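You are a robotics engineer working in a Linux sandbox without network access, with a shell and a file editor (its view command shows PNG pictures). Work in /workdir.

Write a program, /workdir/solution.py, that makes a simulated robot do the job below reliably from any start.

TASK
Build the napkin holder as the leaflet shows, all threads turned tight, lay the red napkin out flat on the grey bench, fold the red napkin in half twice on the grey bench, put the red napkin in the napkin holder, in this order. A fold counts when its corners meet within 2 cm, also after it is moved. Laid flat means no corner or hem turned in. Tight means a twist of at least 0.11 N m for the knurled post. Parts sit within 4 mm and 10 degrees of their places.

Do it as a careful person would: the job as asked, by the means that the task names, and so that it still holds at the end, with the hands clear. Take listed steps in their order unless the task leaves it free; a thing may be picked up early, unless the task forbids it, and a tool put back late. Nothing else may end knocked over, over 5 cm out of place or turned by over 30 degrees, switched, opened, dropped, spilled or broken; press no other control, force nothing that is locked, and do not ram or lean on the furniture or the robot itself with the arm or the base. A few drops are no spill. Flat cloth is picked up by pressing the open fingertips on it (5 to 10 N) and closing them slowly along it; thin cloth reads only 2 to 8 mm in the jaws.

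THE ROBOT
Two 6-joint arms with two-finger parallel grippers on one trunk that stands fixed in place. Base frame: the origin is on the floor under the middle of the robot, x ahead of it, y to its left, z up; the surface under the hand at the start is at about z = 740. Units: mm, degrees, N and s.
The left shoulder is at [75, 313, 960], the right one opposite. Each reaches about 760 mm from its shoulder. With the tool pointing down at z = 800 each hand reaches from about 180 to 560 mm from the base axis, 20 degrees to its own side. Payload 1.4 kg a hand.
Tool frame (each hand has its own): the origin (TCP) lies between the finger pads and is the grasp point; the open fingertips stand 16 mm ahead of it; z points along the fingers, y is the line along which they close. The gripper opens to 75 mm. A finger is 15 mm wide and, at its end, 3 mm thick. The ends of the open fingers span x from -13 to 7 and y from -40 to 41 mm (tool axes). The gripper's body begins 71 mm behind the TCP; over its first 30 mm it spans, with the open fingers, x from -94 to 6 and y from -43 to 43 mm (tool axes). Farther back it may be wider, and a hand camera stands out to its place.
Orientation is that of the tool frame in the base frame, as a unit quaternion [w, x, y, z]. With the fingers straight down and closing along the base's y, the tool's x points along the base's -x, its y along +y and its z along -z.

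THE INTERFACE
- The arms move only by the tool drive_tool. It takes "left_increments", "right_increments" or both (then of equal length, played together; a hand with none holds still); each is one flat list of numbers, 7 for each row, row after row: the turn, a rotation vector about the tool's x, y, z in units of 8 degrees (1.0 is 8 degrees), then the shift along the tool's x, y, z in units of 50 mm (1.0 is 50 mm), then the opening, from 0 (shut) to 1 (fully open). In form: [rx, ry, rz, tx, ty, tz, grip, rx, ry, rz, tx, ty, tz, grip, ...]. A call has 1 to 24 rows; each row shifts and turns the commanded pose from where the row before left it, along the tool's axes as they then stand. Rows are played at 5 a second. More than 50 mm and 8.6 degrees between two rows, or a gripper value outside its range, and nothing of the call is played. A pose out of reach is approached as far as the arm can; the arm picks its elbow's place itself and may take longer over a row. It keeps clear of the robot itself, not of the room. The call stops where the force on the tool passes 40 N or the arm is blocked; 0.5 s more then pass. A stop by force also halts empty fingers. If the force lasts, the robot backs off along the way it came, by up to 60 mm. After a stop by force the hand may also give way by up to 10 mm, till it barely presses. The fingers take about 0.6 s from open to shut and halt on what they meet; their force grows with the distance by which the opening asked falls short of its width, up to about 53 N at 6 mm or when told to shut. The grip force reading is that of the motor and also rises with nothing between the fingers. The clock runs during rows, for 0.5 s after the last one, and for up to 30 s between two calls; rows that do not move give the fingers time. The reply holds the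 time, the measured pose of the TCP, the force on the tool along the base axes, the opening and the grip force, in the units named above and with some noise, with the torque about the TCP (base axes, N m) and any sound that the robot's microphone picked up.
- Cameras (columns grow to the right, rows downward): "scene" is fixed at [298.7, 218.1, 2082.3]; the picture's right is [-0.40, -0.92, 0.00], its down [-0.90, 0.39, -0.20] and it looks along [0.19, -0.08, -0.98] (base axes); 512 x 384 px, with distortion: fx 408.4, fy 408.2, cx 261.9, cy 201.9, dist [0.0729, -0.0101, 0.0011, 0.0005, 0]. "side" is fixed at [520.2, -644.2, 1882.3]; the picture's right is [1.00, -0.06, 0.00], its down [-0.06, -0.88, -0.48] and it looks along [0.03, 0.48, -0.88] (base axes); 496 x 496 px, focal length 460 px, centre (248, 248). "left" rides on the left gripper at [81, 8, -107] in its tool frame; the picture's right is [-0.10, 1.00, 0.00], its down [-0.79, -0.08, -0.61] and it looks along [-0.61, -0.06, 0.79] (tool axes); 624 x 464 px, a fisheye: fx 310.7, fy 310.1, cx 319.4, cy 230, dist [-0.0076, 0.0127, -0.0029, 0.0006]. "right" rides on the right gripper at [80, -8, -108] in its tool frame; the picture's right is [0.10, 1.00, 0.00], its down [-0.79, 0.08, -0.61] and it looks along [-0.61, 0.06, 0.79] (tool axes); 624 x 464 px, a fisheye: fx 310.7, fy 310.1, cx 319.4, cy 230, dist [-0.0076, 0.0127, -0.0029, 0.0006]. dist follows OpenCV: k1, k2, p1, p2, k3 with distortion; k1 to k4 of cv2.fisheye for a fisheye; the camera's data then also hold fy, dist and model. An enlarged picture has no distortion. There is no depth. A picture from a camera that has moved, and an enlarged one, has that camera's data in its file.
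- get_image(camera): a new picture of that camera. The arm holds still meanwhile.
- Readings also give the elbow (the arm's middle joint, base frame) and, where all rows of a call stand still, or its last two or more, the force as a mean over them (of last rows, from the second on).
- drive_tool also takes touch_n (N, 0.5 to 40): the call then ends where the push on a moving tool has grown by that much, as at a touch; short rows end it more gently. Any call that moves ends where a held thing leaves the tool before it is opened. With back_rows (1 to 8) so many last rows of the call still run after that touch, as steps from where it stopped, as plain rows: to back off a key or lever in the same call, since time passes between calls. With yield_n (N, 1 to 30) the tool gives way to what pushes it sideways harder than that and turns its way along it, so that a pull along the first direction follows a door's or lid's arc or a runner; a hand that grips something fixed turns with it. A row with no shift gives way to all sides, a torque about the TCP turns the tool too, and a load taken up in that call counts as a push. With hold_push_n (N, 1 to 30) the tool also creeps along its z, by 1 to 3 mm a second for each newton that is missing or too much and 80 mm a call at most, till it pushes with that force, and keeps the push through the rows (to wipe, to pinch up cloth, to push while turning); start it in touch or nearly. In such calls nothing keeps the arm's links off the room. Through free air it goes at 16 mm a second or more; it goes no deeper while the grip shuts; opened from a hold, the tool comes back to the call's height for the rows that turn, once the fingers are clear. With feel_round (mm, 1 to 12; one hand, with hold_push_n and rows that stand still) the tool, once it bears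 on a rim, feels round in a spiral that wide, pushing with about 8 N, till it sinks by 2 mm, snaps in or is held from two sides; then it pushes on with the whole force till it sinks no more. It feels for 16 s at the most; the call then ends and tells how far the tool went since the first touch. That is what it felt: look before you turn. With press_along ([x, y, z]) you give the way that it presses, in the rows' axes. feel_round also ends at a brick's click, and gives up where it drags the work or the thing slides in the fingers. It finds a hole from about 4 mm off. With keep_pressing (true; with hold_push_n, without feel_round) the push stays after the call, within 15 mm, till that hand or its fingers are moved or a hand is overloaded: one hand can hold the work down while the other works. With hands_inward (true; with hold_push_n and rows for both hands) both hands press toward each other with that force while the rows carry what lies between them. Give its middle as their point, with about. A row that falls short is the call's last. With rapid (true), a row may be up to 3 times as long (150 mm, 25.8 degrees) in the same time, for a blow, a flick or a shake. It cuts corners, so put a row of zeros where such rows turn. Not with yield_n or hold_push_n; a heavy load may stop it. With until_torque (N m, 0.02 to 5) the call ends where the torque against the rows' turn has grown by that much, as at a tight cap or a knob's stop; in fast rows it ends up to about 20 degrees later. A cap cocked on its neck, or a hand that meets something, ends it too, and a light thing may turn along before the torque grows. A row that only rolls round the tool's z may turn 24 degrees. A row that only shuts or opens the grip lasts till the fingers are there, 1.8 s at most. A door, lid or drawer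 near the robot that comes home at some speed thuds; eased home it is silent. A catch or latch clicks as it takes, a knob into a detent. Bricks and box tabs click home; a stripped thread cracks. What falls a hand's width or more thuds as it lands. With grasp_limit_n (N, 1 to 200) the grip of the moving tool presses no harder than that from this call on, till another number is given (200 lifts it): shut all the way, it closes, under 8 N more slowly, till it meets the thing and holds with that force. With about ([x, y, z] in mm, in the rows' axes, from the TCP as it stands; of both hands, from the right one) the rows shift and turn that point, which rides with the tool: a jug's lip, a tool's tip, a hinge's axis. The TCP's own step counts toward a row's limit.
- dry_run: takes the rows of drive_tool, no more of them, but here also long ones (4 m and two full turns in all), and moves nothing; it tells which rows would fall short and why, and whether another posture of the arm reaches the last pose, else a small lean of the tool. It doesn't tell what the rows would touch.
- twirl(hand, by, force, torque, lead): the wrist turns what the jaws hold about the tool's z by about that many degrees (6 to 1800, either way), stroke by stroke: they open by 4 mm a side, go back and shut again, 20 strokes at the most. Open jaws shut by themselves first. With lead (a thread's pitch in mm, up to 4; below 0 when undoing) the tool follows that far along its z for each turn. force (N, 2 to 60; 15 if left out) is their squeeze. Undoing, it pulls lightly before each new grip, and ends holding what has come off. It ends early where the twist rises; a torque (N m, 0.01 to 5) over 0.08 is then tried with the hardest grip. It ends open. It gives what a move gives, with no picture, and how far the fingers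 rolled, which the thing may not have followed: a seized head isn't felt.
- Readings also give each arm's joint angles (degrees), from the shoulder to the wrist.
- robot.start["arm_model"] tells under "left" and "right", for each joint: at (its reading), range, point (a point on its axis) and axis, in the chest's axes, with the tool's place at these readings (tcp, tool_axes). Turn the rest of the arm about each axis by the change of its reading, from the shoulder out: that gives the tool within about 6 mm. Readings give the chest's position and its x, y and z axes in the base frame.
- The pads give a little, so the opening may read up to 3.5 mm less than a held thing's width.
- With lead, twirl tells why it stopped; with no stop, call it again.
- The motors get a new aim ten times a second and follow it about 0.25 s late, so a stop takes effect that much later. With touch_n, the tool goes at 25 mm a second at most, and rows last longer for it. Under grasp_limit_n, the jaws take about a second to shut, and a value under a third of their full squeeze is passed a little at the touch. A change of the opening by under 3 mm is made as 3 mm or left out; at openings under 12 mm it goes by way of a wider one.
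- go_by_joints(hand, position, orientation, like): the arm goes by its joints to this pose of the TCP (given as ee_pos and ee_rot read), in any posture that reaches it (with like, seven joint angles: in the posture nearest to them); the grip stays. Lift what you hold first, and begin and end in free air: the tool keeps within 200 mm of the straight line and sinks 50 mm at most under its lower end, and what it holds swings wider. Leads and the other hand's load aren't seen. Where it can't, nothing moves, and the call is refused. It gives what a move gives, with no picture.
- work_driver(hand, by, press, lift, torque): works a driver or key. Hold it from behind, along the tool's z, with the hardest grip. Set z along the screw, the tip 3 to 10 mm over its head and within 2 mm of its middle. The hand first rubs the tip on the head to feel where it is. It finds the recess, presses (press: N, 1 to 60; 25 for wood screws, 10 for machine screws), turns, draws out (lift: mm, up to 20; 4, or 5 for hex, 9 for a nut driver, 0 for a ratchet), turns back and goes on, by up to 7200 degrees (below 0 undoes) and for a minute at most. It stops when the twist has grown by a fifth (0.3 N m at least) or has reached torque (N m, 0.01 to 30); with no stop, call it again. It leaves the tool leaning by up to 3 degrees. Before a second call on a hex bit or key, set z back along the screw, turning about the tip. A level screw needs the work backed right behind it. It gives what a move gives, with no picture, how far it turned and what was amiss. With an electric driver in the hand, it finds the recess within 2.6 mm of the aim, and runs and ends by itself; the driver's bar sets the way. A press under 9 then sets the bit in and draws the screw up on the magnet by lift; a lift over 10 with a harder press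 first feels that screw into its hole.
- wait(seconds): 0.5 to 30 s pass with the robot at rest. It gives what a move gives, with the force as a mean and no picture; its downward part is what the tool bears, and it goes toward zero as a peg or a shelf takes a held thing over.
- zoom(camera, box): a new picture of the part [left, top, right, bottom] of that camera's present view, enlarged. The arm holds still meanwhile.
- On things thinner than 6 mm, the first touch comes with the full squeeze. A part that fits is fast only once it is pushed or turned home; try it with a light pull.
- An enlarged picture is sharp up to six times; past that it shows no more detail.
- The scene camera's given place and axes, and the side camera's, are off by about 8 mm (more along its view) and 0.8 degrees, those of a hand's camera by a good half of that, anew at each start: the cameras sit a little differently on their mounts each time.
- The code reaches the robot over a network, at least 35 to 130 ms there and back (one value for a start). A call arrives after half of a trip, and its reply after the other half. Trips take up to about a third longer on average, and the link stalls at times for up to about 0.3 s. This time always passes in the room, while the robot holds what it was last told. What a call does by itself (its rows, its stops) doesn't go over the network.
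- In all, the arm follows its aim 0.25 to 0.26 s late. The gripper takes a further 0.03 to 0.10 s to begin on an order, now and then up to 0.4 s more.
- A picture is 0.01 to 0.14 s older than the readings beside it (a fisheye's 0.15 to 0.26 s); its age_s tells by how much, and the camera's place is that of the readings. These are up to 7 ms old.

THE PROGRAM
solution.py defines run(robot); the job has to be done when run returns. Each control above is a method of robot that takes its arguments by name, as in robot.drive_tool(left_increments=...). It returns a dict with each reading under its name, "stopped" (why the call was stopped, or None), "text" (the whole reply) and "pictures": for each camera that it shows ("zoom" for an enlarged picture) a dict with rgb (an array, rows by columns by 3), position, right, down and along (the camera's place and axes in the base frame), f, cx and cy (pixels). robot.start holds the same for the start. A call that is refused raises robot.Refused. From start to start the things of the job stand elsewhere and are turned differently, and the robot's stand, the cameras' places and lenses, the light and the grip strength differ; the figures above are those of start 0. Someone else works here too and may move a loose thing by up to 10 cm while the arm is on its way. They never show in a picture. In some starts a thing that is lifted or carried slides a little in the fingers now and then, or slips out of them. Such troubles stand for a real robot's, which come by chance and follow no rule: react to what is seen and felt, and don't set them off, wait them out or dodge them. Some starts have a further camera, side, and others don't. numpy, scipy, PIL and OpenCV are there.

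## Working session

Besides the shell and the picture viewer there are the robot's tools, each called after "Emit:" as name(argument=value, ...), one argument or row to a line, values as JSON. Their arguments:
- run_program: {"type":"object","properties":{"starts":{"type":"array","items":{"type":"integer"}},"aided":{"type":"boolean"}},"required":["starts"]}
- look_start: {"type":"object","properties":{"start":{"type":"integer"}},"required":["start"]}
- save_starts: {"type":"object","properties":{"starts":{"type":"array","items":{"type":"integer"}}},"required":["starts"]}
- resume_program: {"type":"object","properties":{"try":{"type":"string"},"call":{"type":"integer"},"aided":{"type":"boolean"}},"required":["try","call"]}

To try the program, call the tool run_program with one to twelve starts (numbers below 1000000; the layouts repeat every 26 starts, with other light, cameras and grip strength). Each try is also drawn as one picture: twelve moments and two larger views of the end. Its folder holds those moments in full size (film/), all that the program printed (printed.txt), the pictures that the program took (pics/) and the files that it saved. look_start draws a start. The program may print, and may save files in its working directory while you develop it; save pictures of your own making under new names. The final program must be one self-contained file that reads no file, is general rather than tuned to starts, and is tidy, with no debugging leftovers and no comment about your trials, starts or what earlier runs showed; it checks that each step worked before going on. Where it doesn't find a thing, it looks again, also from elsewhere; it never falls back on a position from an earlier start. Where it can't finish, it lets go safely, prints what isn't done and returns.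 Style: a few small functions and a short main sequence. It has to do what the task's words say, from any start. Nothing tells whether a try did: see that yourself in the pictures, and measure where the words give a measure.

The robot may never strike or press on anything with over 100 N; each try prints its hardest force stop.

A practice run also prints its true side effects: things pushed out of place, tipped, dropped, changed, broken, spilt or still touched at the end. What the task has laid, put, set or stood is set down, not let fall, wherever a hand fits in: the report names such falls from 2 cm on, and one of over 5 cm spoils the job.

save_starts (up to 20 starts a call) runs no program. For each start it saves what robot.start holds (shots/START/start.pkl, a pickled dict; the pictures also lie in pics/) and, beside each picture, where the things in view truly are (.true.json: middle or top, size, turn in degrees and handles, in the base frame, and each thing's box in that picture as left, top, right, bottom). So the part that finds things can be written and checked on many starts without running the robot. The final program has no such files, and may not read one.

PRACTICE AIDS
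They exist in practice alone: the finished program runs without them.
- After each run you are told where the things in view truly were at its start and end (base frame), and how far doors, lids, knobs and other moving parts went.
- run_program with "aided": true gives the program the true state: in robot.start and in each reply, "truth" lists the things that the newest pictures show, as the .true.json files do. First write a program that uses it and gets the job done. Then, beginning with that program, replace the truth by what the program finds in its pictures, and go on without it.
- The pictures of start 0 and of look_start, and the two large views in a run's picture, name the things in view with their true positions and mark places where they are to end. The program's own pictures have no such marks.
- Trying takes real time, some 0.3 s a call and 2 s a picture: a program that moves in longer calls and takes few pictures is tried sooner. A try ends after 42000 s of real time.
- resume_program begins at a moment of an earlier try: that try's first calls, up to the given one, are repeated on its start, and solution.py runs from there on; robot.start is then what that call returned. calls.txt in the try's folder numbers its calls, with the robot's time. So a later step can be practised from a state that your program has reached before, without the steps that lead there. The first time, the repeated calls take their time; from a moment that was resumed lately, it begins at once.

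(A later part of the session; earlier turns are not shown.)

Emit:
run_program(
  starts=[26,27,28,29,30,31,32,33,35,37,39,42],
  aided=true,
)

```text
start 26: the program ran to its end; ended at 2824 s after 1694 calls; force stops 0; side effects: none; picture: runs/141_start26/film.png
truly, at the start (base frame, mm): napkin holder middle [537.0, -248.0, 752.0], turned -5.0 degrees; name plate middle [352.0, 384.0, 769.0], turned -74.0 degrees; wire rail middle [519.0, 466.0, 778.0], turned -74.0 degrees; knurled post middle [588.0, 343.0, 751.0], turned -77.0 degrees; wire rail middle [538.0, 399.0, 778.0], turned -74.0 degrees; knurled post middle [347.0, 472.0, 757.0], turned 119.0 degrees; red napkin middle [464.0, 161.0, 760.0], its own corners [[499.0, 186.0, 740.0], [564.0, 106.0, 744.0], [428.0, 88.0, 741.0], [367.0, 278.0, 741.0]], 23% lying open; grey bench top [648.0, 80.0, 740.0], turned -90.0 degrees; napkin holder top [537.0, -248.0, 752.0], turned -5.0 degrees; rail board middle [476.0, 418.0, 755.0], turned -74.0 degrees
truly, at the end (base frame, mm): napkin holder middle [431.0, -298.0, 752.0], turned 5.0 degrees; name plate middle [444.0, -428.0, 772.0], turned 5.0 degrees; wire rail middle [302.0, -310.0, 782.0], turned 5.0 degrees; knurled post middle [479.0, -163.0, 780.0], turned 67.0 degrees; wire rail middle [561.0, -286.0, 782.0], turned -175.0 degrees; knurled post middle [360.0, -174.0, 780.0], turned 31.0 degrees; red napkin middle [468.0, 73.0, 742.0], its own corners [[658.0, -111.0, 741.0], [628.0, 244.0, 741.0], [300.0, 262.0, 741.0], [283.0, -116.0, 741.0]], 95% lying open; grey bench top [648.0, 80.0, 740.0], turned -90.0 degrees; napkin holder top [431.0, -298.0, 752.0], turned 5.0 degrees; rail board middle [472.0, 417.0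, 755.0], turned -75.0 degrees
drag BUILT15 1:23 r 2:36 r 3:40 r 4:46 r 5:78 H 6:92 s 7:96 s 8:97 r 9:80 r 10:74 r 11:65 r 12:68 H 13:97 FLAT 14:97 LAP 15:(22,26) T 16:(24,30) F2 17:(8,11) no [check_second_fold] 18:(8,11) r 19:32 r 20:33 r 21:30 r 22:31 r 23:56 r 24:56 r 25:66 r 26:73 r 27:72 H 28:99 s 29:98 s 30:99 H 31:97 s 32:99 s 33:100 H 34:99 s 35:99 s 36:99 r 37:75 r 38:75 H STOPPED END | 94min

start 27: the program ran to its end; ended at 753 s after 621 calls; force stops 0; side effects: nh rail1 is still touched; picture: runs/141_start27/film.png
truly, at the start (base frame, mm): napkin holder middle [490.0, -264.0, 752.0], turned 151.0 degrees; name plate middle [290.0, 413.0, 769.0], turned -98.0 degrees; wire rail middle [476.0, 424.0, 778.0], turned -98.0 degrees; knurled post middle [364.0, 348.0, 760.0], turned -4.0 degrees; wire rail middle [467.0, 354.0, 778.0], turned -98.0 degrees; knurled post middle [311.0, 574.0, 751.0], turned -22.0 degrees; red napkin middle [478.0, 102.0, 761.0], its own corners [[535.0, 163.0, 741.0], [587.0, 61.0, 757.0], [469.0, 2.0, 741.0], [337.0, 195.0, 741.0]], 28% lying open; grey bench top [598.0, 30.0, 740.0], turned -90.0 degrees; napkin holder top [490.0, -264.0, 752.0], turned 151.0 degrees; rail board middle [417.0, 396.0, 755.0], turned -98.0 degrees
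truly, at the end (base frame, mm): napkin holder middle [412.0, -311.0, 752.0], turned 173.0 degrees; name plate middle [286.0, 395.0, 769.0], turned -92.0 degrees; wire rail middle [470.0, 420.0, 778.0], turned -93.0 degrees; knurled post middle [456.0, -448.0, 780.0], turned 119.0 degrees; wire rail middle [196.0, -474.0, 949.0], turned 60.0 degrees; knurled post middle [337.0, -433.0, 780.0], turned -30.0 degrees; red napkin middle [478.0, 102.0, 760.0], its own corners [[535.0, 163.0, 742.0], [587.0, 61.0, 755.0], [469.0, 2.0, 741.0], [337.0, 195.0, 741.0]], 28% lying open; grey bench top [598.0, 30.0, 740.0], turned -90.0 degrees; napkin holder top [412.0, -311.0, 752.0], turned 173.0 degrees; rail board middle [414.0, 388.0, 755.0], turned -93.0 degrees; teal t-shirt middle [832.0, 200.0, 781.0], its own corners (two of the hem, then the upper outer ends) [[788.0, 64.0, 742.0], [813.0, 200.0, 741.0], [909.0, 114.0, 743.0], [753.0, 130.0, 741.0]], the middle of its top edge [841.0, 339.0, 749.0], 13% lying open
[a post is nowhere to be seen] [a post is nowhere to be seen] drag [the left hand missed a post] [the left hand is blocked] [the left hand is blocked] [the left hand is blocked] [the left hand is blocked] [the left hand is blocked] [the left hand is blocked] [the left hand is blocked] [the left hand is blocked] [the left hand is blocked] [the left hand is blocked] [the left hand is blocked] END | 14min

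start 28: the program ran to its end; ended at 2852 s after 1784 calls; force stops 0; side effects: none; picture: runs/141_start28/film.png
truly, at the start (base frame, mm): napkin holder middle [501.0, -301.0, 752.0], turned -152.0 degrees; name plate middle [334.0, 392.0, 769.0], turned -69.0 degrees; wire rail middle [491.0, 491.0, 778.0], turned -69.0 degrees; knurled post middle [388.0, 492.0, 757.0], turned -115.0 degrees; wire rail middle [517.0, 426.0, 778.0], turned -69.0 degrees; knurled post middle [673.0, 387.0, 751.0], turned 4.0 degrees; red napkin middle [492.0, 147.0, 760.0], its own corners [[519.0, 202.0, 741.0], [597.0, 111.0, 741.0], [521.0, 47.0, 741.0], [347.0, 227.0, 741.0]], 24% lying open; grey bench top [648.0, 80.0, 740.0], turned -90.0 degrees; napkin holder top [501.0, -301.0, 752.0], turned -152.0 degrees; rail board middle [453.0, 439.0, 755.0], turned -69.0 degrees
truly, at the end (base frame, mm): napkin holder middle [433.0, -327.0, 752.0], turned -169.0 degrees; name plate middle [410.0, -200.0, 772.0], turned 11.0 degrees; wire rail middle [561.0, -303.0, 782.0], turned -169.0 degrees; knurled post middle [398.0, -466.0, 780.0], turned 92.0 degrees; wire rail middle [306.0, -351.0, 782.0], turned -169.0 degrees; knurled post middle [516.0, -444.0, 780.0], turned 133.0 degrees; red napkin middle [427.0, 24.0, 749.0], its own corners [[513.0, 155.0, 749.0], [270.0, 156.0, 741.0], [280.0, 18.0, 741.0], [428.0, -26.0, 777.0]], 46% lying open; grey bench top [648.0, 80.0, 740.0], turned -90.0 degrees; napkin holder top [433.0, -327.0, 752.0], turned -169.0 degrees; rail board middle [451.0, 437.0, 755.0], turned -68.0 degrees; teal t-shirt middle [882.0, 250.0, 781.0], its own corners (two of the hem, then the upper outer ends) [[838.0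, 114.0, 742.0], [863.0, 250.0, 741.0], [959.0, 164.0, 743.0], [803.0, 180.0, 741.0]], the middle of its top edge [891.0, 389.0, 749.0], 13% lying open; leaflet middle [884.0, -216.0, 873.0], turned -79.0 degrees
drag [a post slipped out of the le] [a rail does not snap in] BUILT19 1:26 r 2:74 H 3:97 FLAT 4:97 LAP 5:(18,24) T 6:(23,27) F2 7:28 no [check_second_fold] 8:28 r 9:22 r 10:37 H 11:75 s 12:74 s 13:78 r 14:28 r 15:29 r 16:29 r 17:24 r 18:34 r 19:32 r 20:56 r 21:31 r 22:31 r 23:37 r 24:29 r 25:43 r 26:63 H 27:86 s 28:83 s 29:86 r 30:65 r 31:60 r STOPPED END | 91min

start 29: the program ran to its end; ended at 3012 s after 1931 calls; force stops 0; side effects: none; picture: runs/141_start29/film.png
truly, at the start (base frame, mm): napkin holder middle [508.0, -368.0, 752.0], turned 42.0 degrees; name plate middle [340.0, 391.0, 769.0], turned -103.0 degrees; wire rail middle [527.0, 383.0, 778.0], turned -103.0 degrees; knurled post middle [647.0, 407.0, 751.0], turned 43.0 degrees; wire rail middle [510.0, 315.0, 778.0], turned -103.0 degrees; knurled post middle [386.0, 378.0, 760.0], turned -58.0 degrees; red napkin middle [506.0, -6.0, 759.0], its own corners [[539.0, 16.0, 741.0], [593.0, -76.0, 742.0], [491.0, -103.0, 741.0], [377.0, 105.0, 741.0]], 24% lying open; grey bench top [648.0, -20.0, 740.0], turned -90.0 degrees; napkin holder top [508.0, -368.0, 752.0], turned 42.0 degrees; rail board middle [465.0, 361.0, 755.0], turned -103.0 degrees
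truly, at the end (base frame, mm): napkin holder middle [499.0, -376.0, 752.0], turned 39.0 degrees; name plate middle [582.0, -477.0, 772.0], turned 39.0 degrees; wire rail middle [398.0, -458.0, 782.0], turned -141.0 degrees; knurled post middle [464.0, -237.0, 780.0], turned 132.0 degrees; wire rail middle [600.0, -294.0, 782.0], turned 39.0 degrees; knurled post middle [371.0, -313.0, 780.0], turned -52.0 degrees; red napkin middle [404.0, 65.0, 745.0], its own corners [[487.0, -102.0, 742.0], [241.0, -110.0, 737.0], [261.0, 179.0, 745.0], [503.0, 195.0, 778.0]], 66% lying open; grey bench top [648.0, -20.0, 740.0], turned -90.0 degrees; napkin holder top [499.0, -376.0, 752.0], turned 39.0 degrees; rail board middle [459.0, 357.0, 755.0], turned -105.0 degrees; teal t-shirt middle [882.0, 150.0, 781.0], its own corners (two of the hem, then the upper outer ends) [[838.0, 14.0, 742.0], [863.0, 150.0, 741.0], [959.0, 64.0, 743.0], [803.0, 80.0, 741.0]], the middle of its top edge [891.0, 289.0, 749.0], 13% lying open; leaflet middle [873.0, -332.0, 873.0], turned -89.0 degrees
drag [a rail has shifted in the ri] [a rail does not come up as i] [the left hand missed a rail] BUILT18 1:24 r 2:70 H 3:92 s 4:95 s 5:96 H 6:92 s 7:94 s 8:93 r 9:75 H 10:96 s 11:99 FLAT 12:99 LAP 13:(6,21) no T 14:(10,22) no F2 15:24 no [check_second_fold] 16:24 r 17:21 r 18:20 r 19:33 H 20:37 r 21:67 H 22:88 s 23:90 s 24:92 r 25:80 H 26:78 s 27:83 s 28:86 H 29:73 s 30:77 s 31:81 r 32:59 H 33:88 s 34:94 s 35:94 H 36:92 s 37:93 s 38:96 r 39:75 r 40:72 r 41:74 H 42:93 s 43:93 s 44:94 r 45:69 r STOPPED END | 93min

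start 30: the program ran to its end; ended at 2753 s after 1709 calls; force stops 0; side effects: none; picture: runs/141_start30/film.png
truly, at the start (base frame, mm): napkin holder middle [493.0, -431.0, 752.0], turned -65.0 degrees; name plate middle [315.0, 323.0, 769.0], turned -82.0 degrees; wire rail middle [492.0, 382.0, 778.0], turned -82.0 degrees; knurled post middle [305.0, 249.0, 757.0], turned -168.0 degrees; wire rail middle [501.0, 313.0, 778.0], turned -82.0 degrees; knurled post middle [445.0, 208.0, 751.0], turned -136.0 degrees; red napkin middle [421.0, -10.0, 756.0], its own corners [[456.0, 13.0, 741.0], [494.0, -91.0, 741.0], [396.0, -113.0, 741.0], [346.0, 128.0, 741.0]], 27% lying open; grey bench top [598.0, -70.0, 740.0], turned -90.0 degrees; napkin holder top [493.0, -431.0, 752.0], turned -65.0 degrees; rail board middle [442.0, 340.0, 755.0], turned -82.0 degrees
truly, at the end (base frame, mm): napkin holder middle [377.0, -385.0, 752.0], turned -47.0 degrees; name plate middle [282.0, -474.0, 772.0], turned -47.0 degrees; wire rail middle [288.0, -290.0, 782.0], turned -47.0 degrees; knurled post middle [513.0, -340.0, 780.0], turned -9.0 degrees; wire rail middle [466.0, -480.0, 782.0], turned 133.0 degrees; knurled post middle [431.0, -252.0, 780.0], turned 70.0 degrees; red napkin middle [455.0, 47.0, 744.0], its own corners [[307.0, 238.0, 746.0], [501.0, 192.0, 754.0], [533.0, -140.0, 742.0], [279.0, -126.0, 741.0]], 72% lying open; grey bench top [598.0, -70.0, 740.0], turned -90.0 degrees; napkin holder top [377.0, -385.0, 752.0], turned -47.0 degrees; rail board middle [440.0, 338.0, 755.0], turned -82.0 degrees; teal t-shirt middle [832.0, 100.0, 781.0], its own corners (two of the hem, then the upper outer ends) [[788.0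, -36.0, 742.0], [813.0, 100.0, 741.0], [909.0, 14.0, 743.0], [753.0, 30.0, 741.0]], the middle of its top edge [841.0, 239.0, 749.0], 13% lying open; leaflet middle [827.0, -387.0, 873.0], turned -87.0 degrees
drag BUILT14 1:27 r 2:48 r 3:66 H 4:86 s 5:84 s 6:89 H 7:89 s 8:86 s 9:88 H 10:88 s 11:87 s 12:89 r 13:73 H 14:92 s 15:92 s 16:92 H 17:90 s 18:91 s 19:92 r 20:78 H 21:84 s 22:82 s 23:97 FLAT 24:97 LAP 25:(7,13) no T 26:(9,16) no F2 27:<52> [check_second_fold] 28:<52> r 29:(9,9) r 30:23 r 31:21 r 32:26 r 33:32 r 34:20 r 35:32 r 36:38 r 37:58 r 38:39 r 39:50 r 40:68 r 41:68 r STOPPED END | 93min

start 31: the program ran to its end; ended at 2691 s after 1678 calls; force stops 0; side effects: napkin is still touched; picture: runs/141_start31/film.png
truly, at the start (base frame, mm): napkin holder middle [574.0, -336.0, 752.0], turned 9.0 degrees; name plate middle [350.0, 416.0, 769.0], turned -91.0 degrees; wire rail middle [534.0, 447.0, 778.0], turned -91.0 degrees; knurled post middle [640.0, 336.0, 757.0], turned -41.0 degrees; wire rail middle [533.0, 377.0, 778.0], turned -91.0 degrees; knurled post middle [488.0, 532.0, 751.0], turned -94.0 degrees; red napkin middle [533.0, 66.0, 758.0], its own corners [[567.0, 91.0, 741.0], [633.0, 8.0, 751.0], [538.0, -43.0, 741.0], [408.0, 171.0, 741.0]], 26% lying open; grey bench top [698.0, 30.0, 740.0], turned -90.0 degrees; napkin holder top [574.0, -336.0, 752.0], turned 9.0 degrees; rail board middle [478.0, 413.0, 755.0], turned -91.0 degrees
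truly, at the end (base frame, mm): napkin holder middle [489.0, -316.0, 752.0], turned 15.0 degrees; name plate middle [522.0, -441.0, 772.0], turned 15.0 degrees; wire rail middle [363.0, -349.0, 782.0], turned -165.0 degrees; knurled post middle [514.0, -175.0, 780.0], turned -108.0 degrees; wire rail middle [615.0, -282.0, 782.0], turned 15.0 degrees; knurled post middle [398.0, -205.0, 780.0], turned -95.0 degrees; red napkin middle [438.0, 71.0, 740.0], its own corners [[295.0, 207.0, 669.0], [316.0, -150.0, 741.0], [577.0, -62.0, 756.0], [575.0, 192.0, 742.0]], 75% lying open; grey bench top [698.0, 30.0, 740.0], turned -90.0 degrees; napkin holder top [489.0, -316.0, 752.0], turned 15.0 degrees; leaflet middle [938.0, -177.0, 873.0], turned -98.0 degrees
drag BUILT14 1:26 r 2:80 r 3:48 r 4:45 r 5:76 H 6:93 s 7:94 s 8:94 H 9:94 s 10:95 s 11:98 FLAT 12:98 LAP 13:(21,35) [check_first_fold] 14:(21,35) H 15:96 FLAT 16:96 LAP 17:(28,42) [check_first_fold] 18:(28,42) H 19:96 s 20:98 FLAT 21:98 LAP 22:(26,40) [check_first_fold] 23:(26,40) H 24:49 r 25:80 r 26:56 r 27:68 r 28:76 r 29:48 r 30:53 r 31:63 H 32:99 FLAT 33:99 LAP 34:(25,26) T 35:(26,29) F2 [a pinch did not take] 36:(33,37) [check_first_fold] 37:(33,37) r 38:43 r 39:64 r 40:76 r [a pinch did not take] STOPPED END | 94min

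start 32: the program ran to its end; ended at 3135 s after 2233 calls; force stops 1, the hardest at 132 N; side effects: none; picture: runs/141_start32/film.png
truly, at the start (base frame, mm): napkin holder middle [403.0, -390.0, 752.0], turned -173.0 degrees; name plate middle [292.0, 275.0, 769.0], turned -68.0 degrees; wire rail middle [449.0, 375.0, 778.0], turned -68.0 degrees; knurled post middle [372.0, 245.0, 760.0], turned -41.0 degrees; wire rail middle [475.0, 310.0, 778.0], turned -68.0 degrees; knurled post middle [231.0, 359.0, 751.0], turned 111.0 degrees; red napkin middle [383.0, 43.0, 759.0], its own corners [[432.0, 77.0, 740.0], [462.0, -41.0, 752.0], [358.0, -62.0, 741.0], [289.0, 183.0, 741.0]], 24% lying open; grey bench top [548.0, -70.0, 740.0], turned -90.0 degrees; napkin holder top [403.0, -390.0, 752.0], turned -173.0 degrees; rail board middle [411.0, 322.0, 755.0], turned -68.0 degrees
truly, at the end (base frame, mm): napkin holder middle [373.0, -403.0, 752.0], turned -173.0 degrees; name plate middle [357.0, -273.0, 772.0], turned 7.0 degrees; wire rail middle [502.0, -387.0, 782.0], turned 7.0 degrees; knurled post middle [329.0, -539.0, 780.0], turned -177.0 degrees; wire rail middle [244.0, -418.0, 782.0], turned 7.0 degrees; knurled post middle [448.0, -525.0, 780.0], turned 90.0 degrees; red napkin middle [591.0, 1.0, 755.0], its own corners [[565.0, -10.0, 741.0], [610.0, -97.0, 741.0], [622.0, -131.0, 742.0], [609.0, 38.0, 741.0]], 19% lying open; grey bench top [548.0, -70.0, 740.0], turned -90.0 degrees; napkin holder top [373.0, -403.0, 752.0], turned -173.0 degrees; teal t-shirt middle [782.0, 100.0, 781.0], its own corners (two of the hem, then the upper outer ends) [[738.0, -36.0, 742.0], [763.0, 100.0, 741.0], [859.0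, 14.0, 743.0], [703.0, 30.0, 741.0]], the middle of its top edge [791.0, 239.0, 749.0], 13% lying open; rail board middle [413.0, 324.0, 755.0], turned -66.0 degrees; leaflet middle [720.0, -414.0, 873.0], turned -88.0 degrees
drag [a rail slipped out of the le] [a name plate does not go int] [a name plate does not go int] [a name plate does not go int] [the right hand does not see ] BUILT25 1:27 r 2:73 H 3:86 s 4:85 s 5:94 r 6:74 r 7:82 r 8:81 H 9:87 s 10:91 s 11:99 r 12:74 r 13:75 H 14:88 s 15:100 FLAT 16:100 LAP 17:(18,26) T 18:(18,38) [check_first_fold] 19:(18,38) r 20:75 r 21:75 H 22:84 s 23:96 s 24:97 r 25:75 r 26:76 H 27:95 FLAT 28:95 LAP 29:(2,38) [check_first_fold] 30:(2,38) r 31:45 r 32:48 r 33:52 r 34:44 r 35:74 H 36:96 s 37:97 s 38:97 FLAT 39:97 LAP 40:(1,29) T 41:(1,28) F2 42:(16,31) no [check_second_fold] 43:(16,31) r STOPPED END | 92min

start 33: the program ran to its end; ended at 3195 s after 2126 calls; force stops 3, the hardest at 82 N; side effects: none; picture: runs/141_start33/film.png
truly, at the start (base frame, mm): napkin holder middle [378.0, -262.0, 752.0], turned -8.0 degrees; name plate middle [306.0, 424.0, 769.0], turned -99.0 degrees; wire rail middle [492.0, 428.0, 778.0], turned -99.0 degrees; knurled post middle [431.0, 280.0, 751.0], turned 63.0 degrees; wire rail middle [480.0, 359.0, 778.0], turned -99.0 degrees; knurled post middle [402.0, 241.0, 751.0], turned -81.0 degrees; red napkin middle [360.0, 31.0, 759.0], its own corners [[412.0, 88.0, 740.0], [462.0, -13.0, 747.0], [355.0, -49.0, 741.0], [248.0, 133.0, 741.0]], 26% lying open; grey bench top [548.0, 30.0, 740.0], turned -90.0 degrees; napkin holder top [378.0, -262.0, 752.0], turned -8.0 degrees; rail board middle [432.0, 402.0, 755.0], turned -99.0 degrees
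truly, at the end (base frame, mm): napkin holder middle [359.0, -289.0, 752.0], turned -1.0 degrees; name plate middle [356.0, -418.0, 772.0], turned -1.0 degrees; wire rail middle [229.0, -286.0, 782.0], turned -1.0 degrees; knurled post middle [422.0, -160.0, 780.0], turned -76.0 degrees; wire rail middle [489.0, -291.0, 781.0], turned -1.0 degrees; knurled post middle [302.0, -158.0, 780.0], turned -134.0 degrees; red napkin middle [379.0, 71.0, 741.0], its own corners [[565.0, 258.0, 741.0], [560.0, -109.0, 751.0], [195.0, -117.0, 741.0], [190.0, 253.0, 741.0]], 99% lying open; grey bench top [548.0, 30.0, 740.0], turned -90.0 degrees; napkin holder top [359.0, -289.0, 752.0], turned -1.0 degrees; rail board middle [433.0, 394.0, 755.0], turned -95.0 degrees
drag [a rail has shifted in the ri] [a rail does not snap in] BUILT21 1:26 r 2:63 H 3:90 s 4:96 s 5:97 r 6:68 r 7:55 r 8:67 H 9:91 s 10:92 s 11:91 r 12:74 H 13:87 s 14:92 s 15:95 r [a pinch did not take] 16:99 H 17:90 s 18:98 s 19:98 r 20:70 H 21:98 FLAT 22:98 LAP 23:(24,26) T 24:(24,27) F2 25:(2,12) no [check_second_fold] 26:(2,12) r 27:24 r 28:21 r 29:35 r 30:27 r 31:30 r 32:52 H 33:82 s 34:87 s 35:87 r 36:65 H 37:85 s 38:91 s 39:93 r 40:75 r 41:75 H 42:94 s 43:99 FLAT 44:99 LAP [the hands cannot reach the n] 45:99 LAP [the hands cannot reach the n] 46:99 LAP [the hands cannot reach the n] 47:99 LAP [the hands cannot reach the n] 48:99 LAP [the hands cannot reach the n] 49:99 FLAT 50:99 LAP [the hands cannot reach the n] 51:99 LAP [the hands cannot reach the n] 52:99 LAP [the hands cannot reach the n] 53:99 LAP [the hands cannot reach the n] 54:99 LAP [the hands cannot reach the n] 55:99 FLAT 56:99 LAP [the hands cannot reach the n] 57:99 LAP [the hands cannot reach the n] 58:99 LAP [the hands cannot reach the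 n] 59:99 LAP [the hands cannot reach the n] STOPPED END | 90min

start 35: the program ran to its end; ended at 2674 s after 1625 calls; force stops 0; side effects: none; picture: runs/141_start35/film.png
truly, at the start (base frame, mm): napkin holder middle [418.0, -387.0, 752.0], turned 17.0 degrees; name plate middle [310.0, 366.0, 769.0], turned -106.0 degrees; wire rail middle [496.0, 350.0, 778.0], turned -106.0 degrees; knurled post middle [395.0, 349.0, 760.0], turned 24.0 degrees; wire rail middle [477.0, 283.0, 778.0], turned -106.0 degrees; knurled post middle [515.0, 385.0, 758.0], turned 97.0 degrees; red napkin middle [368.0, 50.0, 757.0], its own corners [[406.0, 94.0, 740.0], [479.0, 15.0, 749.0], [350.0, -19.0, 741.0], [227.0, 154.0, 742.0]], 30% lying open; grey bench top [548.0, -20.0, 740.0], turned -90.0 degrees; napkin holder top [418.0, -387.0, 752.0], turned 17.0 degrees; rail board middle [433.0, 331.0, 755.0], turned -106.0 degrees; leaflet middle [750.0, -365.0, 873.0], turned -98.0 degrees
truly, at the end (base frame, mm): napkin holder middle [417.0, -384.0, 752.0], turned 18.0 degrees; name plate middle [456.0, -507.0, 772.0], turned 17.0 degrees; wire rail middle [293.0, -423.0, 782.0], turned -162.0 degrees; knurled post middle [320.0, -278.0, 780.0], turned -108.0 degrees; wire rail middle [541.0, -345.0, 782.0], turned 17.0 degrees; knurled post middle [435.0, -242.0, 780.0], turned 11.0 degrees; red napkin middle [462.0, -9.0, 752.0], its own corners [[398.0, -55.0, 743.0], [479.0, 200.0, 750.0], [296.0, 3.0, 741.0], [484.0, -142.0, 743.0]], 38% lying open; grey bench top [548.0, -20.0, 740.0], turned -90.0 degrees; napkin holder top [417.0, -384.0, 752.0], turned 18.0 degrees; rail board middle [430.0, 330.0, 755.0], turned -106.0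 degrees; teal t-shirt middle [782.0, 150.0, 781.0], its own corners (two of the hem, then the upper outer ends) [[738.0, 14.0, 742.0], [763.0, 150.0, 741.0], [859.0, 64.0, 743.0], [703.0, 80.0, 741.0]], the middle of its top edge [791.0, 289.0, 749.0], 13% lying open; leaflet middle [750.0, -365.0, 873.0], turned -98.0 degrees
BUILT13 1:30 r 2:24 r 3:24 r 4:27 r 5:52 r 6:82 H 7:96 s 8:97 s 9:97 r 10:77 H 11:95 s 12:96 FLAT 13:96 LAP 14:53 [check_first_fold] 15:53 H 16:50 r 17:81 H 18:98 s 19:98 s 20:98 H 21:96 FLAT 22:96 LAP 23:(15,24) T 24:(24,24) F2 25:(7,28) no [check_second_fold] 26:(7,28) r 27:34 H 28:84 s 29:86 s 30:85 r 31:52 r 32:47 r 33:71 H 34:95 s 35:95 s 36:95 H 37:98 FLAT 38:98 LAP 39:(9,21) no T 40:(13,23) F2 41:(24,33) no [check_second_fold] 42:(24,33) r 43:20 r 44:25 r 45:24 r STOPPED END | 92min

start 37: the program ran to its end; ended at 2912 s after 1805 calls; force stops 0; side effects: none; picture: runs/141_start37/film.png
truly, at the start (base frame, mm): napkin holder middle [503.0, -443.0, 752.0], turned 88.0 degrees; name plate middle [421.0, 345.0, 769.0], turned -110.0 degrees; wire rail middle [605.0, 315.0, 778.0], turned -110.0 degrees; knurled post middle [527.0, 320.0, 760.0], turned 72.0 degrees; wire rail middle [581.0, 249.0, 778.0], turned -110.0 degrees; knurled post middle [341.0, 263.0, 751.0], turned 38.0 degrees; red napkin middle [532.0, -27.0, 758.0], its own corners [[565.0, 5.0, 741.0], [623.0, -92.0, 744.0], [531.0, -133.0, 741.0], [401.0, 71.0, 741.0]], 27% lying open; grey bench top [698.0, -120.0, 740.0], turned -90.0 degrees; napkin holder top [503.0, -443.0, 752.0], turned 88.0 degrees; rail board middle [542.0, 301.0, 755.0], turned -110.0 degrees
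truly, at the end (base frame, mm): napkin holder middle [466.0, -447.0, 752.0], turned 99.0 degrees; name plate middle [594.0, -427.0, 772.0], turned -81.0 degrees; wire rail middle [485.0, -575.0, 782.0], turned 99.0 degrees; knurled post middle [346.0, -526.0, 780.0], turned -173.0 degrees; wire rail middle [446.0, -318.0, 782.0], turned -81.0 degrees; knurled post middle [328.0, -407.0, 780.0], turned 11.0 degrees; red napkin middle [554.0, -14.0, 749.0], its own corners [[621.0, 116.0, 742.0], [614.0, -197.0, 753.0], [493.0, -183.0, 744.0], [585.0, 155.0, 741.0]], 31% lying open; grey bench top [698.0, -120.0, 740.0], turned -90.0 degrees; napkin holder top [466.0, -447.0, 752.0], turned 99.0 degrees; rail board middle [532.0, 298.0, 755.0], turned -111.0 degrees; teal t-shirt middle [932.0, 50.0, 781.0], its own corners (two of the hem, then the upper outer ends) [[888.0, -86.0, 742.0], [913.0, 50.0, 741.0], [1009.0, -36.0, 743.0], [853.0, -20.0, 741.0]], the middle of its top edge [941.0, 189.0, 749.0], 13% lying open; leaflet middle [882.0, -457.0, 873.0], turned -72.0 degrees
drag BUILT13 1:27 r 2:61 H 3:97 FLAT 4:97 LAP 5:(7,20) no T 6:45 [check_first_fold] 7:45 H 8:52 r 9:68 H 10:97 FLAT 11:97 LAP 12:(19,20) no T 13:(29,31) [check_first_fold] 14:(29,31) r 15:42 r 16:38 r 17:75 r 18:70 r 19:80 r 20:76 H 21:97 s 22:98 s 23:99 r 24:82 r 25:67 r 26:77 r 27:79 r 28:70 r 29:66 r 30:77 r 31:76 r 32:63 H 33:94 s 34:97 FLAT 35:97 LAP 36:47 no [check_first_fold] 37:47 r 38:37 r 39:35 r 40:72 H 41:94 s 42:99 s 43:100 H 44:96 s 45:97 s 46:99 FLAT 47:99 LAP 48:46 no [check_first_fold] 49:46 r STOPPED END | 97min

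start 39: the program ran to its end; ended at 2840 s after 1713 calls; force stops 0; side effects: none; picture: runs/141_start39/film.png
truly, at the start (base frame, mm): napkin holder middle [520.0, -267.0, 752.0], turned 100.0 degrees; name plate middle [360.0, 339.0, 769.0], turned -75.0 degrees; wire rail middle [527.0, 421.0, 778.0], turned -75.0 degrees; knurled post middle [559.0, 469.0, 758.0], turned 120.0 degrees; wire rail middle [545.0, 354.0, 778.0], turned -75.0 degrees; knurled post middle [415.0, 379.0, 760.0], turned 112.0 degrees; red napkin middle [511.0, 86.0, 758.0], its own corners [[548.0, 121.0, 741.0], [614.0, 32.0, 744.0], [482.0, 15.0, 741.0], [401.0, 209.0, 741.0]], 28% lying open; grey bench top [648.0, 30.0, 740.0], turned -90.0 degrees; napkin holder top [520.0, -267.0, 752.0], turned 100.0 degrees; rail board middle [483.0, 373.0, 755.0], turned -75.0 degrees
truly, at the end (base frame, mm): napkin holder middle [465.0, -362.0, 752.0], turned 102.0 degrees; name plate middle [592.0, -335.0, 772.0], turned -78.0 degrees; wire rail middle [492.0, -490.0, 782.0], turned -78.0 degrees; knurled post middle [325.0, -331.0, 780.0], turned -48.0 degrees; wire rail middle [438.0, -235.0, 782.0], turned -78.0 degrees; knurled post middle [350.0, -448.0, 780.0], turned -86.0 degrees; red napkin middle [449.0, 3.0, 743.0], its own corners [[280.0, -179.0, 741.0], [302.0, 174.0, 740.0], [516.0, 189.0, 743.0], [514.0, -158.0, 741.0]], 75% lying open; grey bench top [648.0, 30.0, 740.0], turned -90.0 degrees; napkin holder top [465.0, -362.0, 752.0], turned 102.0 degrees; rail board middle [476.0, 367.0, 755.0], turned -73.0 degrees; teal t-shirt middle [882.0, 200.0, 781.0], its own corners (two of the hem, then the upper outer ends) [[838.0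, 64.0, 742.0], [863.0, 200.0, 741.0], [959.0, 114.0, 743.0], [803.0, 130.0, 741.0]], the middle of its top edge [891.0, 339.0, 749.0], 13% lying open; leaflet middle [867.0, -292.0, 873.0], turned -99.0 degrees
drag [the left hand missed a post] [the left hand missed a post] [the left hand missed a post] BUILT16 1:28 r 2:59 r 3:85 r 4:79 r 5:79 H 6:98 FLAT 7:98 LAP 8:(24,27) T 9:(26,27) F2 10:(5,40) no [check_second_fold] 11:(5,40) r 12:19 r 13:18 r 14:37 r 15:53 r 16:59 r 17:68 r 18:76 H 19:97 s 20:99 s 21:98 H 22:93 s 23:98 s 24:98 H 25:97 FLAT 26:97 LAP 27:(15,26) T 28:(24,26) F2 29:(10,33) no [check_second_fold] 30:(10,33) r 31:17 r 32:37 r 33:56 r 34:70 r 35:73 r 36:75 r 37:74 r 38:76 r 39:74 r STOPPED END | 93min

start 42: the program ran to its end; ended at 2704 s after 1620 calls; force stops 0; side effects: none; picture: runs/141_start42/film.png
truly, at the start (base frame, mm): napkin holder middle [538.0, -457.0, 752.0], turned 99.0 degrees; name plate middle [363.0, 298.0, 769.0], turned -88.0 degrees; wire rail middle [544.0, 339.0, 778.0], turned -88.0 degrees; knurled post middle [608.0, 300.0, 760.0], turned -59.0 degrees; wire rail middle [546.0, 269.0, 778.0], turned -88.0 degrees; knurled post middle [441.0, 125.0, 751.0], turned -63.0 degrees; red napkin middle [543.0, -75.0, 758.0], its own corners [[575.0, -11.0, 741.0], [653.0, -103.0, 745.0], [507.0, -134.0, 741.0], [419.0, 35.0, 741.0]], 32% lying open; grey bench top [698.0, -120.0, 740.0], turned -90.0 degrees; napkin holder top [538.0, -457.0, 752.0], turned 99.0 degrees; rail board middle [490.0, 302.0, 755.0], turned -88.0 degrees
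truly, at the end (base frame, mm): napkin holder middle [502.0, -466.0, 752.0], turned 112.0 degrees; name plate middle [622.0, -416.0, 772.0], turned -68.0 degrees; wire rail middle [552.0, -586.0, 782.0], turned 112.0 degrees; knurled post middle [359.0, -460.0, 780.0], turned -99.0 degrees; wire rail middle [452.0, -346.0, 782.0], turned 112.0 degrees; knurled post middle [405.0, -571.0, 780.0], turned 71.0 degrees; red napkin middle [506.0, 7.0, 743.0], its own corners [[336.0, -177.0, 742.0], [675.0, -163.0, 741.0], [689.0, 195.0, 743.0], [325.0, 188.0, 742.0]], 94% lying open; grey bench top [698.0, -120.0, 740.0], turned -90.0 degrees; napkin holder top [502.0, -466.0, 752.0], turned 112.0 degrees; rail board middle [486.0, 300.0, 755.0], turned -89.0 degrees; teal t-shirt middle [932.0, 50.0, 781.0], its own corners (two of the hem, then the upper outer ends) [[888.0, -86.0, 742.0], [913.0, 50.0, 741.0], [1009.0, -36.0, 743.0], [853.0, -20.0, 741.0]], the middle of its top edge [941.0, 189.0, 749.0], 13% lying open; leaflet middle [923.0, -470.0, 873.0], turned -83.0 degrees
drag BUILT14 1:32 r 2:34 r 3:36 r 4:22 r 5:24 r 6:28 r 7:28 r 8:24 r 9:25 r 10:63 H 11:96 s 12:96 FLAT 13:96 LAP 14:(20,26) T 15:(21,27) F2 16:31 no [check_second_fold] 17:31 r 18:20 r 19:23 r 20:23 r 21:23 r 22:26 r 23:65 r 24:73 H 25:94 s 26:98 s 27:99 H 28:91 s 29:91 s 30:95 r 31:74 r 32:75 H 33:89 s 34:91 s 35:94 r 36:73 r 37:74 H 38:92 s 39:92 s STOPPED END | 90min
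```

```bash
cd /workdir && for d in runs/141_start*; do echo "== ${d#*start}"; awk '/^STORY LAP/{p=1} p&&/^ST |lower hem|pinched|   down/{print} p&&/^ST laid/{p=0}' $d/log.txt | grep -v "None" | cut -c1-125 | sed 's/ST //; s/  */ /g' | head -28; done | grep -v "pinched\|down" | head -120
```

```text
== 26
from 368 525 x 339 -29 -26 345 y 188 187 -189 -174 z 1 -1 0 -1 11 [325. 82. 742.] [380. 90. 798.]
swing 232 437 x -31 177 171 -34 y 186 191 -186 -176 z -1 101 108 -1
 lower hem [-11.7 2.1 0. 0. 0. -0.2]
laid 26 374 x -7 -29 -46 -21 y 189 190 -184 -175 z -1 -1 1 -1
== 27
== 28
from 367 527 x -27 -28 347 337 y 190 -188 -181 186 z -1 -1 -1 -1 10 [300. 51. 742.] [370. 70. 798.]
swing 238 447 x 168 165 -51 -50 y 197 -178 -181 186 z 94 93 -1 -1
 lower hem [-29.2 4.2 0. 0. 0. -0.5]
laid 24 383 x -37 -32 -16 -17 y 196 -178 -187 183 z -1 -1 -1 -1
== 29
from 368 529 x 338 341 -27 -28 y 193 -178 -189 187 z -1 -1 -1 -1 11 [296. 53. 742.] [370. 50. 798.]
swing 237 449 x -26 -28 183 174 y 195 -176 -187 189 z -1 -1 107 108
 lower hem [-7.4 6.1 0. 0. 0. 0.1]
laid 21 372 x -14 -20 -15 6 y 193 -178 -179 192 z -1 -1 2 6
== 30
from 369 528 x -27 -25 337 343 y-184 187 177 -192 z -1 -1 7 2 11 [239. 34. 742.] [370. 30. 798.]
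swing 219 435 x 170 176 -14 -21 y-187 185 180 -187 z107 108 -1 -1
 lower hem [ 2.2 -4.6 0. 0. 0. -1.1]
laid 13 369 x -20 -16 -17 -14 y-178 185 184 -185 z 8 6 -1 -1
== 31
from 371 523 x 333 -26 -25 346 y-190 -186 188 181 z 6 -1 -1 -1 11 [347. 74. 742.] [380. 60. 798.]
swing 249 448 x -54 173 172 -42 y-147 -185 191 198 z -1 94 108 7
 lower hem [-31.8 15. 0. 0. 0. -2.2]
laid 35 376 x 1 -24 -32 -12 y-163 -188 188 183 z -1 -1 -1 1
from 361 517 x 334 -27 -26 335 y-180 -188 189 181 z 16 -1 -1 -1 11 [348. 76. 742.] [380. 60. 798.]
swing 252 444 x -57 171 174 -44 y-152 -190 187 188 z -1 100 100 9
 lower hem [-36.3 3. 0. 0. 0. -2.3]
laid 42 375 x -3 -28 -37 -10 y-158 -191 184 183 z -1 -1 -1 5
from 364 522 x 336 -27 -26 342 y-182 -186 190 182 z 13 -1 -1 -1 11 [345. 74. 742.] [380. 60. 798.]
swing 251 444 x -50 172 172 -58 y-158 -185 190 183 z -1 98 105 5
 lower hem [-36.8 -2.7 0. 0. 0. 1.2]
laid 40 374 x -5 -30 -27 -2 y-154 -184 190 187 z -1 -1 -1 4
from 369 526 x -27 -26 343 345 y 189 -187 -185 182 z -1 -1 0 2 11 [346. 70. 742.] [380. 60. 798.]
swing 250 451 x 172 175 -54 -50 y 193 -182 -172 196 z112 100 -1 -1
 lower hem [-31.8 8.8 0. 0. 0. -0.4]
laid 26 375 x -41 -31 -6 -15 y 186 -186 -187 186 z -1 -1 -1 -1
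== 32
from 370 528 x -25 -27 345 339 y 190 -186 -186 183 z -1 -1 0 10 11 [232. -16. 742.] [370. -10. 798.]
swing 226 439 x 177 174 -29 -8 y 188 -190 -185 170 z104 99 -1 -2
 lower hem [-6.4 -0. 0. 0. 0. -0.9]
laid 26 372 x -8 -41 -17 -6 y 186 -178 -186 168 z 1 -1 -1 -2
from 361 523 x -24 -27 334 334 y 189 -185 -192 178 z -1 -1 2 9 11 [232. -8. 742.] [370. -10. 798.]
swing 228 440 x 180 182 -21 -9 y 189 -188 -189 167 z101 102 -1 -2
 lower hem [-2.5 -4.6 0. 0. 0. 0.8]
laid 38 375 x -33 -18 -16 2 y 188 -185 -186 173 z -1 -1 -1 -2
from 368 523 x 343 -25 -28 332 y 181 189 -187 -187 z -1 -1 1 0 12 [226. -9. 742.] [370. -10. 798.]
swing 230 439 x -30 172 169 -36 y 189 187 -189 -177 z 0 111 101 -1
 lower hem [-13.2 6.8 0. 0. 0. -0.8]
laid 29 372 x -17 -16 -39 -10 y 183 184 -187 -186 z -1 -1 1 -1
== 33
from 368 523 x -25 -29 335 344 y 192 -184 -188 180 z -1 -1 4 -1 11 [229. 71. 742.] [370. 80. 798.]
swing 234 435 x 172 173 -25 -36 y 186 -183 -187 181 z107 110 -1 -1
 lower hem [-10.7 -6.8 0. 0. 0. 1.8]
laid 26 373 x -34 -39 -15 -8 y 188 -183 -182 190 z -1 -1 -1 -1
laid 367 527 x 197 192 -173 -178 y 185 -182 -190 180 z -1 9 -1 -1
laid 367 527 x 197 192 -173 -178 y 185 -182 -190 180 z -1 9 -1 -1
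laid 367 527 x 197 192 -173 -178 y 185 -182 -190 180 z -1 9 -1 -1
laid 367 527 x 197 192 -173 -178 y 185 -182 -190 180 z -1 9 -1 -1
laid 367 527 x 197 192 -173 -178 y 185 -182 -190 180 z -1 9 -1 -1
laid 367 527 x 197 192 -173 -178 y 185 -182 -190 180 z -1 9 -1 -1
laid 367 527 x 197 192 -173 -178 y 185 -182 -190 180 z -1 9 -1 -1
laid 367 527 x 197 192 -173 -178 y 185 -182 -190 180 z -1 9 -1 -1
laid 367 527 x 197 192 -173 -178 y 185 -182 -190 180 z -1 9 -1 -1
laid 367 527 x 197 192 -173 -178 y 185 -182 -190 180 z -1 9 -1 -1
laid 367 527 x 197 192 -173 -178 y 185 -182 -190 180 z -1 9 -1 -1
laid 367 527 x 197 192 -173 -178 y 185 -182 -190 180 z -1 9 -1 -1
laid 367 527 x 197 192 -173 -178 y 185 -182 -190 180 z -1 9 -1 -1
== 35
from 361 526 x 331 -27 -26 341 y 198 189 -187 -163 z -1 -1 -1 0 11 [230. 10. 742.] [370. 10. 798.]
swing 226 443 x -37 166 182 -27 y 190 187 -185 -170 z 6 106 96 11
 lower hem [-16.3 4.3 0. 0. 0. 0.7]
laid 45 376 x -10 -36 -32 8 y 186 183 -190 -168 z 3 -1 -1 0
from 364 518 x -27 332 338 -26 y 188 188 -178 -187 z 2 -1 10 6 11 [231. 17. 742.] [370. 10. 798.]
swing 233 438 x 162 -43 -35 164 y 188 182 -187 -185 z110 -1 -1 101
 lower hem [-18.4 -1.1 0. 0. 0. 0.9]
laid 24 374 x -36 -12 -12 -25 y 186 184 -187 -188 z 3 -1 -1 6
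from 371 525 x -28 -25 347 332 y 187 -188 -173 198 z -1 -1 -1 -1 11 [229. 10. 742.] [370. 10. 798.]
swing 244 444 x 165 165 -61 -55 y 184 -188 -184 185 z102 102 9 3
 lower hem [-39.2 0.6 0. 0. 0. -1.5]
laid 21 377 x 2 -17 -11 -15 y 171 -195 -189 182 z 3 -1 -1 1
== 37
from 362 520 x 335 -27 -26 333 y-177 -186 191 189 z 3 -1 -1 -1 10 [340. -25. 742.] [370. 10. 798.]
swing 249 446 x -59 168 144 -58 y-185 -187 181 184 z -1 101 92 -1
 lower hem [-41.3 -0.7 0. 0. 0. 0.4]
laid 20 375 x 3 3 -30 -15 y-186 -189 175 185 z -1 5 6 0
from 361 515 x -25 332 342 -25 y-183 -182 178 188 z -1 -1 -1 -1 10 [336. -34. 742.] [370. 10. 798.]
swing 259 453 x 162 -66 -85 155 y-191 -198 165 186 z104 -1 1 95
 lower hem [-46. -10.6 0. 0. 0. 0. ]
laid 20 369 x -31 -11 -27 -8 y-185 -188 180 181 z -1 -1 2 2
from 362 525 x 336 334 -28 -24 y 192 -177 -187 184 z 0 16 1 0 10 [338. -32. 742.] [370. 10. 798.]
swing 256 447 x -89 -25 169 149 y 158 -177 -191 181 z 0 -1 105 91
 lower hem [-45.6 24.4 0. 0. 0. 0.5]
laid 61 372 x -59 54 -5 -24 y 134 -187 -191 176 z-28 -1 4 -1
from 365 527 x 352 336 -29 -25 y 177 -181 -187 188 z -1 14 0 2 11 [335. -36. 742.] [370. 10. 798.]
swing 256 446 x -77 -37 177 158 y 151 -205 -189 184 z -1 -1 102 95
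 lower hem [-41.6 20.4 0. 0. 0. 4.5]
laid 83 395 x -54 48 -30 -2 y 131 -215 -187 177 z-13 -1 0 6
== 39
from 364 526 x 336 -29 -28 335 y 191 187 -188 -169 z 4 -1 0 9 11 [316. 17. 742.] [370. 30. 798.]
swing 226 440 x -25 174 159 -37 y 199 187 -187 -163 z -1 106 102 6
 lower hem [-15. 14.9 0. 0. 0. -1. ]
laid 27 373 x -16 -40 -28 -1 y 181 182 -191 -186 z -1 -1 1 3
from 357 520 x -27 -23 330 330 y 189 -187 -190 175 z 1 6 7 -1 11 [316. 20. 742.] [370. 30. 798.]
swing 223 436 x 177 160 -40 -24 y 189 -185 -174 191 z104 97 -1 8
 lower hem [-17.4 9.9 0. 0. 0. -1.4]
laid 26 376 x -37 -20 -6 -11 y 184 -190 -191 181 z 2 4 -1 3
== 42
from 365 521 x -23 341 338 -27 y-187 -176 189 187 z -1 -1 3 -1 11 [345. 21. 742.] [380. 10. 798.]
swing 238 443 x 172 -19 -40 173 y-191 -188 178 182 z121 1 -1 104
 lower hem [-11.9 -5.8 0. 0. 0. 3.3]
laid 26 382 x -29 -12 -19 -41 y-195 -185 187 172 z -1 2 -1 -1
```

```bash
cd /workdir && for d in runs/141_start*; do echo "== ${d#*start}"; awk '/^STORY F2/{p=1} p&&/^ST |after|pinched|   down|stopped/{print} p&&/^ST laid/{p=0}' $d/log.txt | cut -c1-135 | sed 's/ST //; s/  */ /g'; done; cat dev/pick.py
```

```text
== 26
from 30 371 x 185 183 -185 -180 y 72 96 101 71 z -1 -1 1 -1 15 [473. 42. 742.] [294. 110. 791.]
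 pinched 1.5 [('left', 1.8), ('right', 2.2)]
 after left 1.6
 after right -0.1
 down [1.8, 2.2]
laid 11 126 x 208 168 169 203 y -1 102 110 -11 z 0 1 -1 -1
== 27
== 28
from 27 379 x 186 -180 -192 176 y 100 94 69 80 z -1 -1 -1 -1 17 [446. 40. 742.] [294. 110. 791.]
 pinched 1.5 [('left', 1.8), ('right', 3.8)]
 after left 1.3
 after right 3.2
 down [1.8, 3.5]
laid 54 149 x 178 172 180 198 y 93 84 -56 -5 z 0 -1 -1 2
== 29
from 22 373 x 184 -189 -183 184 y 84 70 75 63 z -1 -1 6 7 14 [447. 40. 742.] [294. 110. 791.]
 pinched 1.5 [('left', 6.1), ('right', 4.0)]
 after left -0.0
 after right -4.3
 pinched 3.0 [('left', 3.1)]
 after left 5.3
 down [2.9, 2.1]
laid 53 116 x 167 172 142 138 y 85 64 13 129 z -1 -1 -1 0
== 30
from 16 367 x-171 184 184 -183 y 90 67 70 83 z 7 7 -1 -1 9 [401. 3. 742.] [294. 40. 791.]
 pinched 1.5 [('left', 3.0), ('right', 2.3)]
 after left 2.6
 after right -3.8
 down [3.0, 2.3]
laid 9 52 x 130 162 166 165 y 103 71 73 64 z -1 3 -1 -1
== 31
from 29 372 x 183 -184 -188 183 y 92 97 68 66 z -1 -1 -1 -1 12 [504. 45. 742.] [314. 110. 791.]
 pinched 1.5 [('left', 1.6), ('right', 3.5)]
 after left -0.9
 after right 5.9
 pinched 3.0 [('right', 3.5)]
 after right 5.7
 pinched 0.0 [('right', 3.2)]
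 after right -18.7
 pinched 1.5 [('right', 3.2)]
 after right 7.1
laid 37 370 x 326 -21 -35 335 y 46 32 -2 14 z -1 -1 -1 -1
== 32
from 28 372 x-191 -192 179 179 y -68 -67 -97 -69 z -1 -1 2 -1 12 [404. -3. 742.] [294. -10. 791.]
 pinched 1.5 [('left', 2.1), ('right', 2.6)]
 after left -0.8
 after right 0.8
 down [2.1, 2.6]
laid 31 159 x 194 165 152 193 y 22 -93 -101 53 z -1 -1 4 -1
== 33
from 27 371 x 180 -185 -184 186 y 100 96 72 74 z -1 -1 -1 -1 14 [406. 35. 742.] [294. 90. 791.]
 pinched 1.5 [('left', 1.8), ('right', 3.5)]
 after left -1.1
 after right 0.5
 down [1.7, 3.5]
laid 12 150 x 176 165 201 202 y 94 98 -45 -47 z -1 -1 3 4
== 35
from 24 363 x 175 178 -185 -184 y 100 77 72 95 z 4 -1 -1 7 12 [396. 11. 742.] [284. 20. 791.]
 pinched 1.5 [('left', 2.1), ('right', 3.4)]
 after left 2.8
 after right 4.5
 down [2.3, 3.4]
laid 28 138 x 171 198 204 166 y 95 -38 -12 96 z 4 6 13 -1
from 23 377 x 177 -187 -182 190 y 48 94 82 67 z 2 -1 -1 2 13 [396. -3. 742.] [284. 20. 791.]
 pinched 1.5 [('left', 2.1), ('right', 3.6)]
 after left 7.2
 after right 1.8
 pinched 3.0 [('left', 2.6)]
 after left 0.8
 down [2.6, 3.6]
laid 33 127 x 142 151 190 191 y 80 99 11 -22 z 10 -1 -1 -1
== 37
== 39
from 27 370 x 184 186 -184 -181 y 72 98 94 67 z -1 -1 1 3 9 [465. 41. 742.] [294. 110. 791.]
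 pinched 1.5 [('left', 1.8), ('right', 2.1)]
 after left 0.9
 after right -1.6
 down [1.8, 2.1]
laid 40 149 x 158 169 167 188 y -33 103 99 -45 z 22 0 -1 -1
from 26 371 x 183 -184 -187 181 y 89 94 68 65 z 3 3 -1 4 11 [462. 41. 742.] [294. 110. 791.]
 pinched 1.5 [('left', 1.8), ('right', 3.8)]
 after left -1.7
 after right 0.2
 down [1.8, 3.8]
laid 33 138 x 170 164 159 183 y 99 91 -16 -38 z 1 -1 -1 -1
== 42
from 27 373 x-185 -178 187 171 y 105 85 75 98 z -1 2 -1 -1 11 [497. 27. 742.] [314. 100. 791.]
 pinched 1.5 [('left', 2.0), ('right', 4.3)]
 after left 10.2
 after right -2.3
 pinched 3.0 [('left', 2.6)]
 after left 6.9
 pinched 0.0 [('left', 2.2)]
 after left -0.6
 down [2.2, 4.2]
laid 49 160 x 122 167 205 141 y 132 -22 9 114 z 0 -2 2 -1
# pick.py RUN cols size start/name[:label] ...  -> a.png (name@ = plan view)
import sys,os
from vc import *
run,cols,size=sys.argv[1],int(sys.argv[2]),int(sys.argv[3])
tiles=[]
for it in sys.argv[4:]:
    it,_,lab=it.partition(':'); s,n=it.split('/'); r=f'{run}_start{s}'; tile=np.zeros((size,size,3),np.uint8)
    if os.path.exists(f'/workdir/runs/{r}/{n.rstrip("@")}.png'):
        if n.endswith('@'):
            c=cl(r,n[:-1]); im=drawcloth(c,c.tc,1,28); n+=' %.2f'%c.open
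        else: im=np.array(Image.open(f'/workdir/runs/{r}/{n}.png').convert('RGB'))
        k=size/max(*im.shape[:2],430*('@' in n)); im=cv2.resize(im,None,fx=k,fy=k,interpolation=cv2.INTER_AREA)[:size,:size]; tile[:im.shape[0],:im.shape[1]]=im
        cv2.putText(tile,f'{s} {n} {lab}',(2,size-5),0,.45,(255,255,0),1)
    tiles.append(tile)
while len(tiles)%cols: tiles.append(np.zeros((size,size,3),np.uint8))
save('/workdir/a.png',np.vstack([np.hstack(tiles[i:i+cols]) for i in range(0,len(tiles),cols)]))
```

```bash
cd /workdir/dev && rm -f ../a.png && ../py pick.py 141 6 320 26/n15@ 26/n16@ 26/n17@ 33/n23@ 33/n24@ 33/n25@ 28/n05@ 28/n06@ 28/n07@ 30/n25@ 30/n26@ 30/n27@ 39/n08@ 39/n09@ 39/n10@ 29/n13@ 29/n14@ 29/n15@
```

```text
(no output)
```

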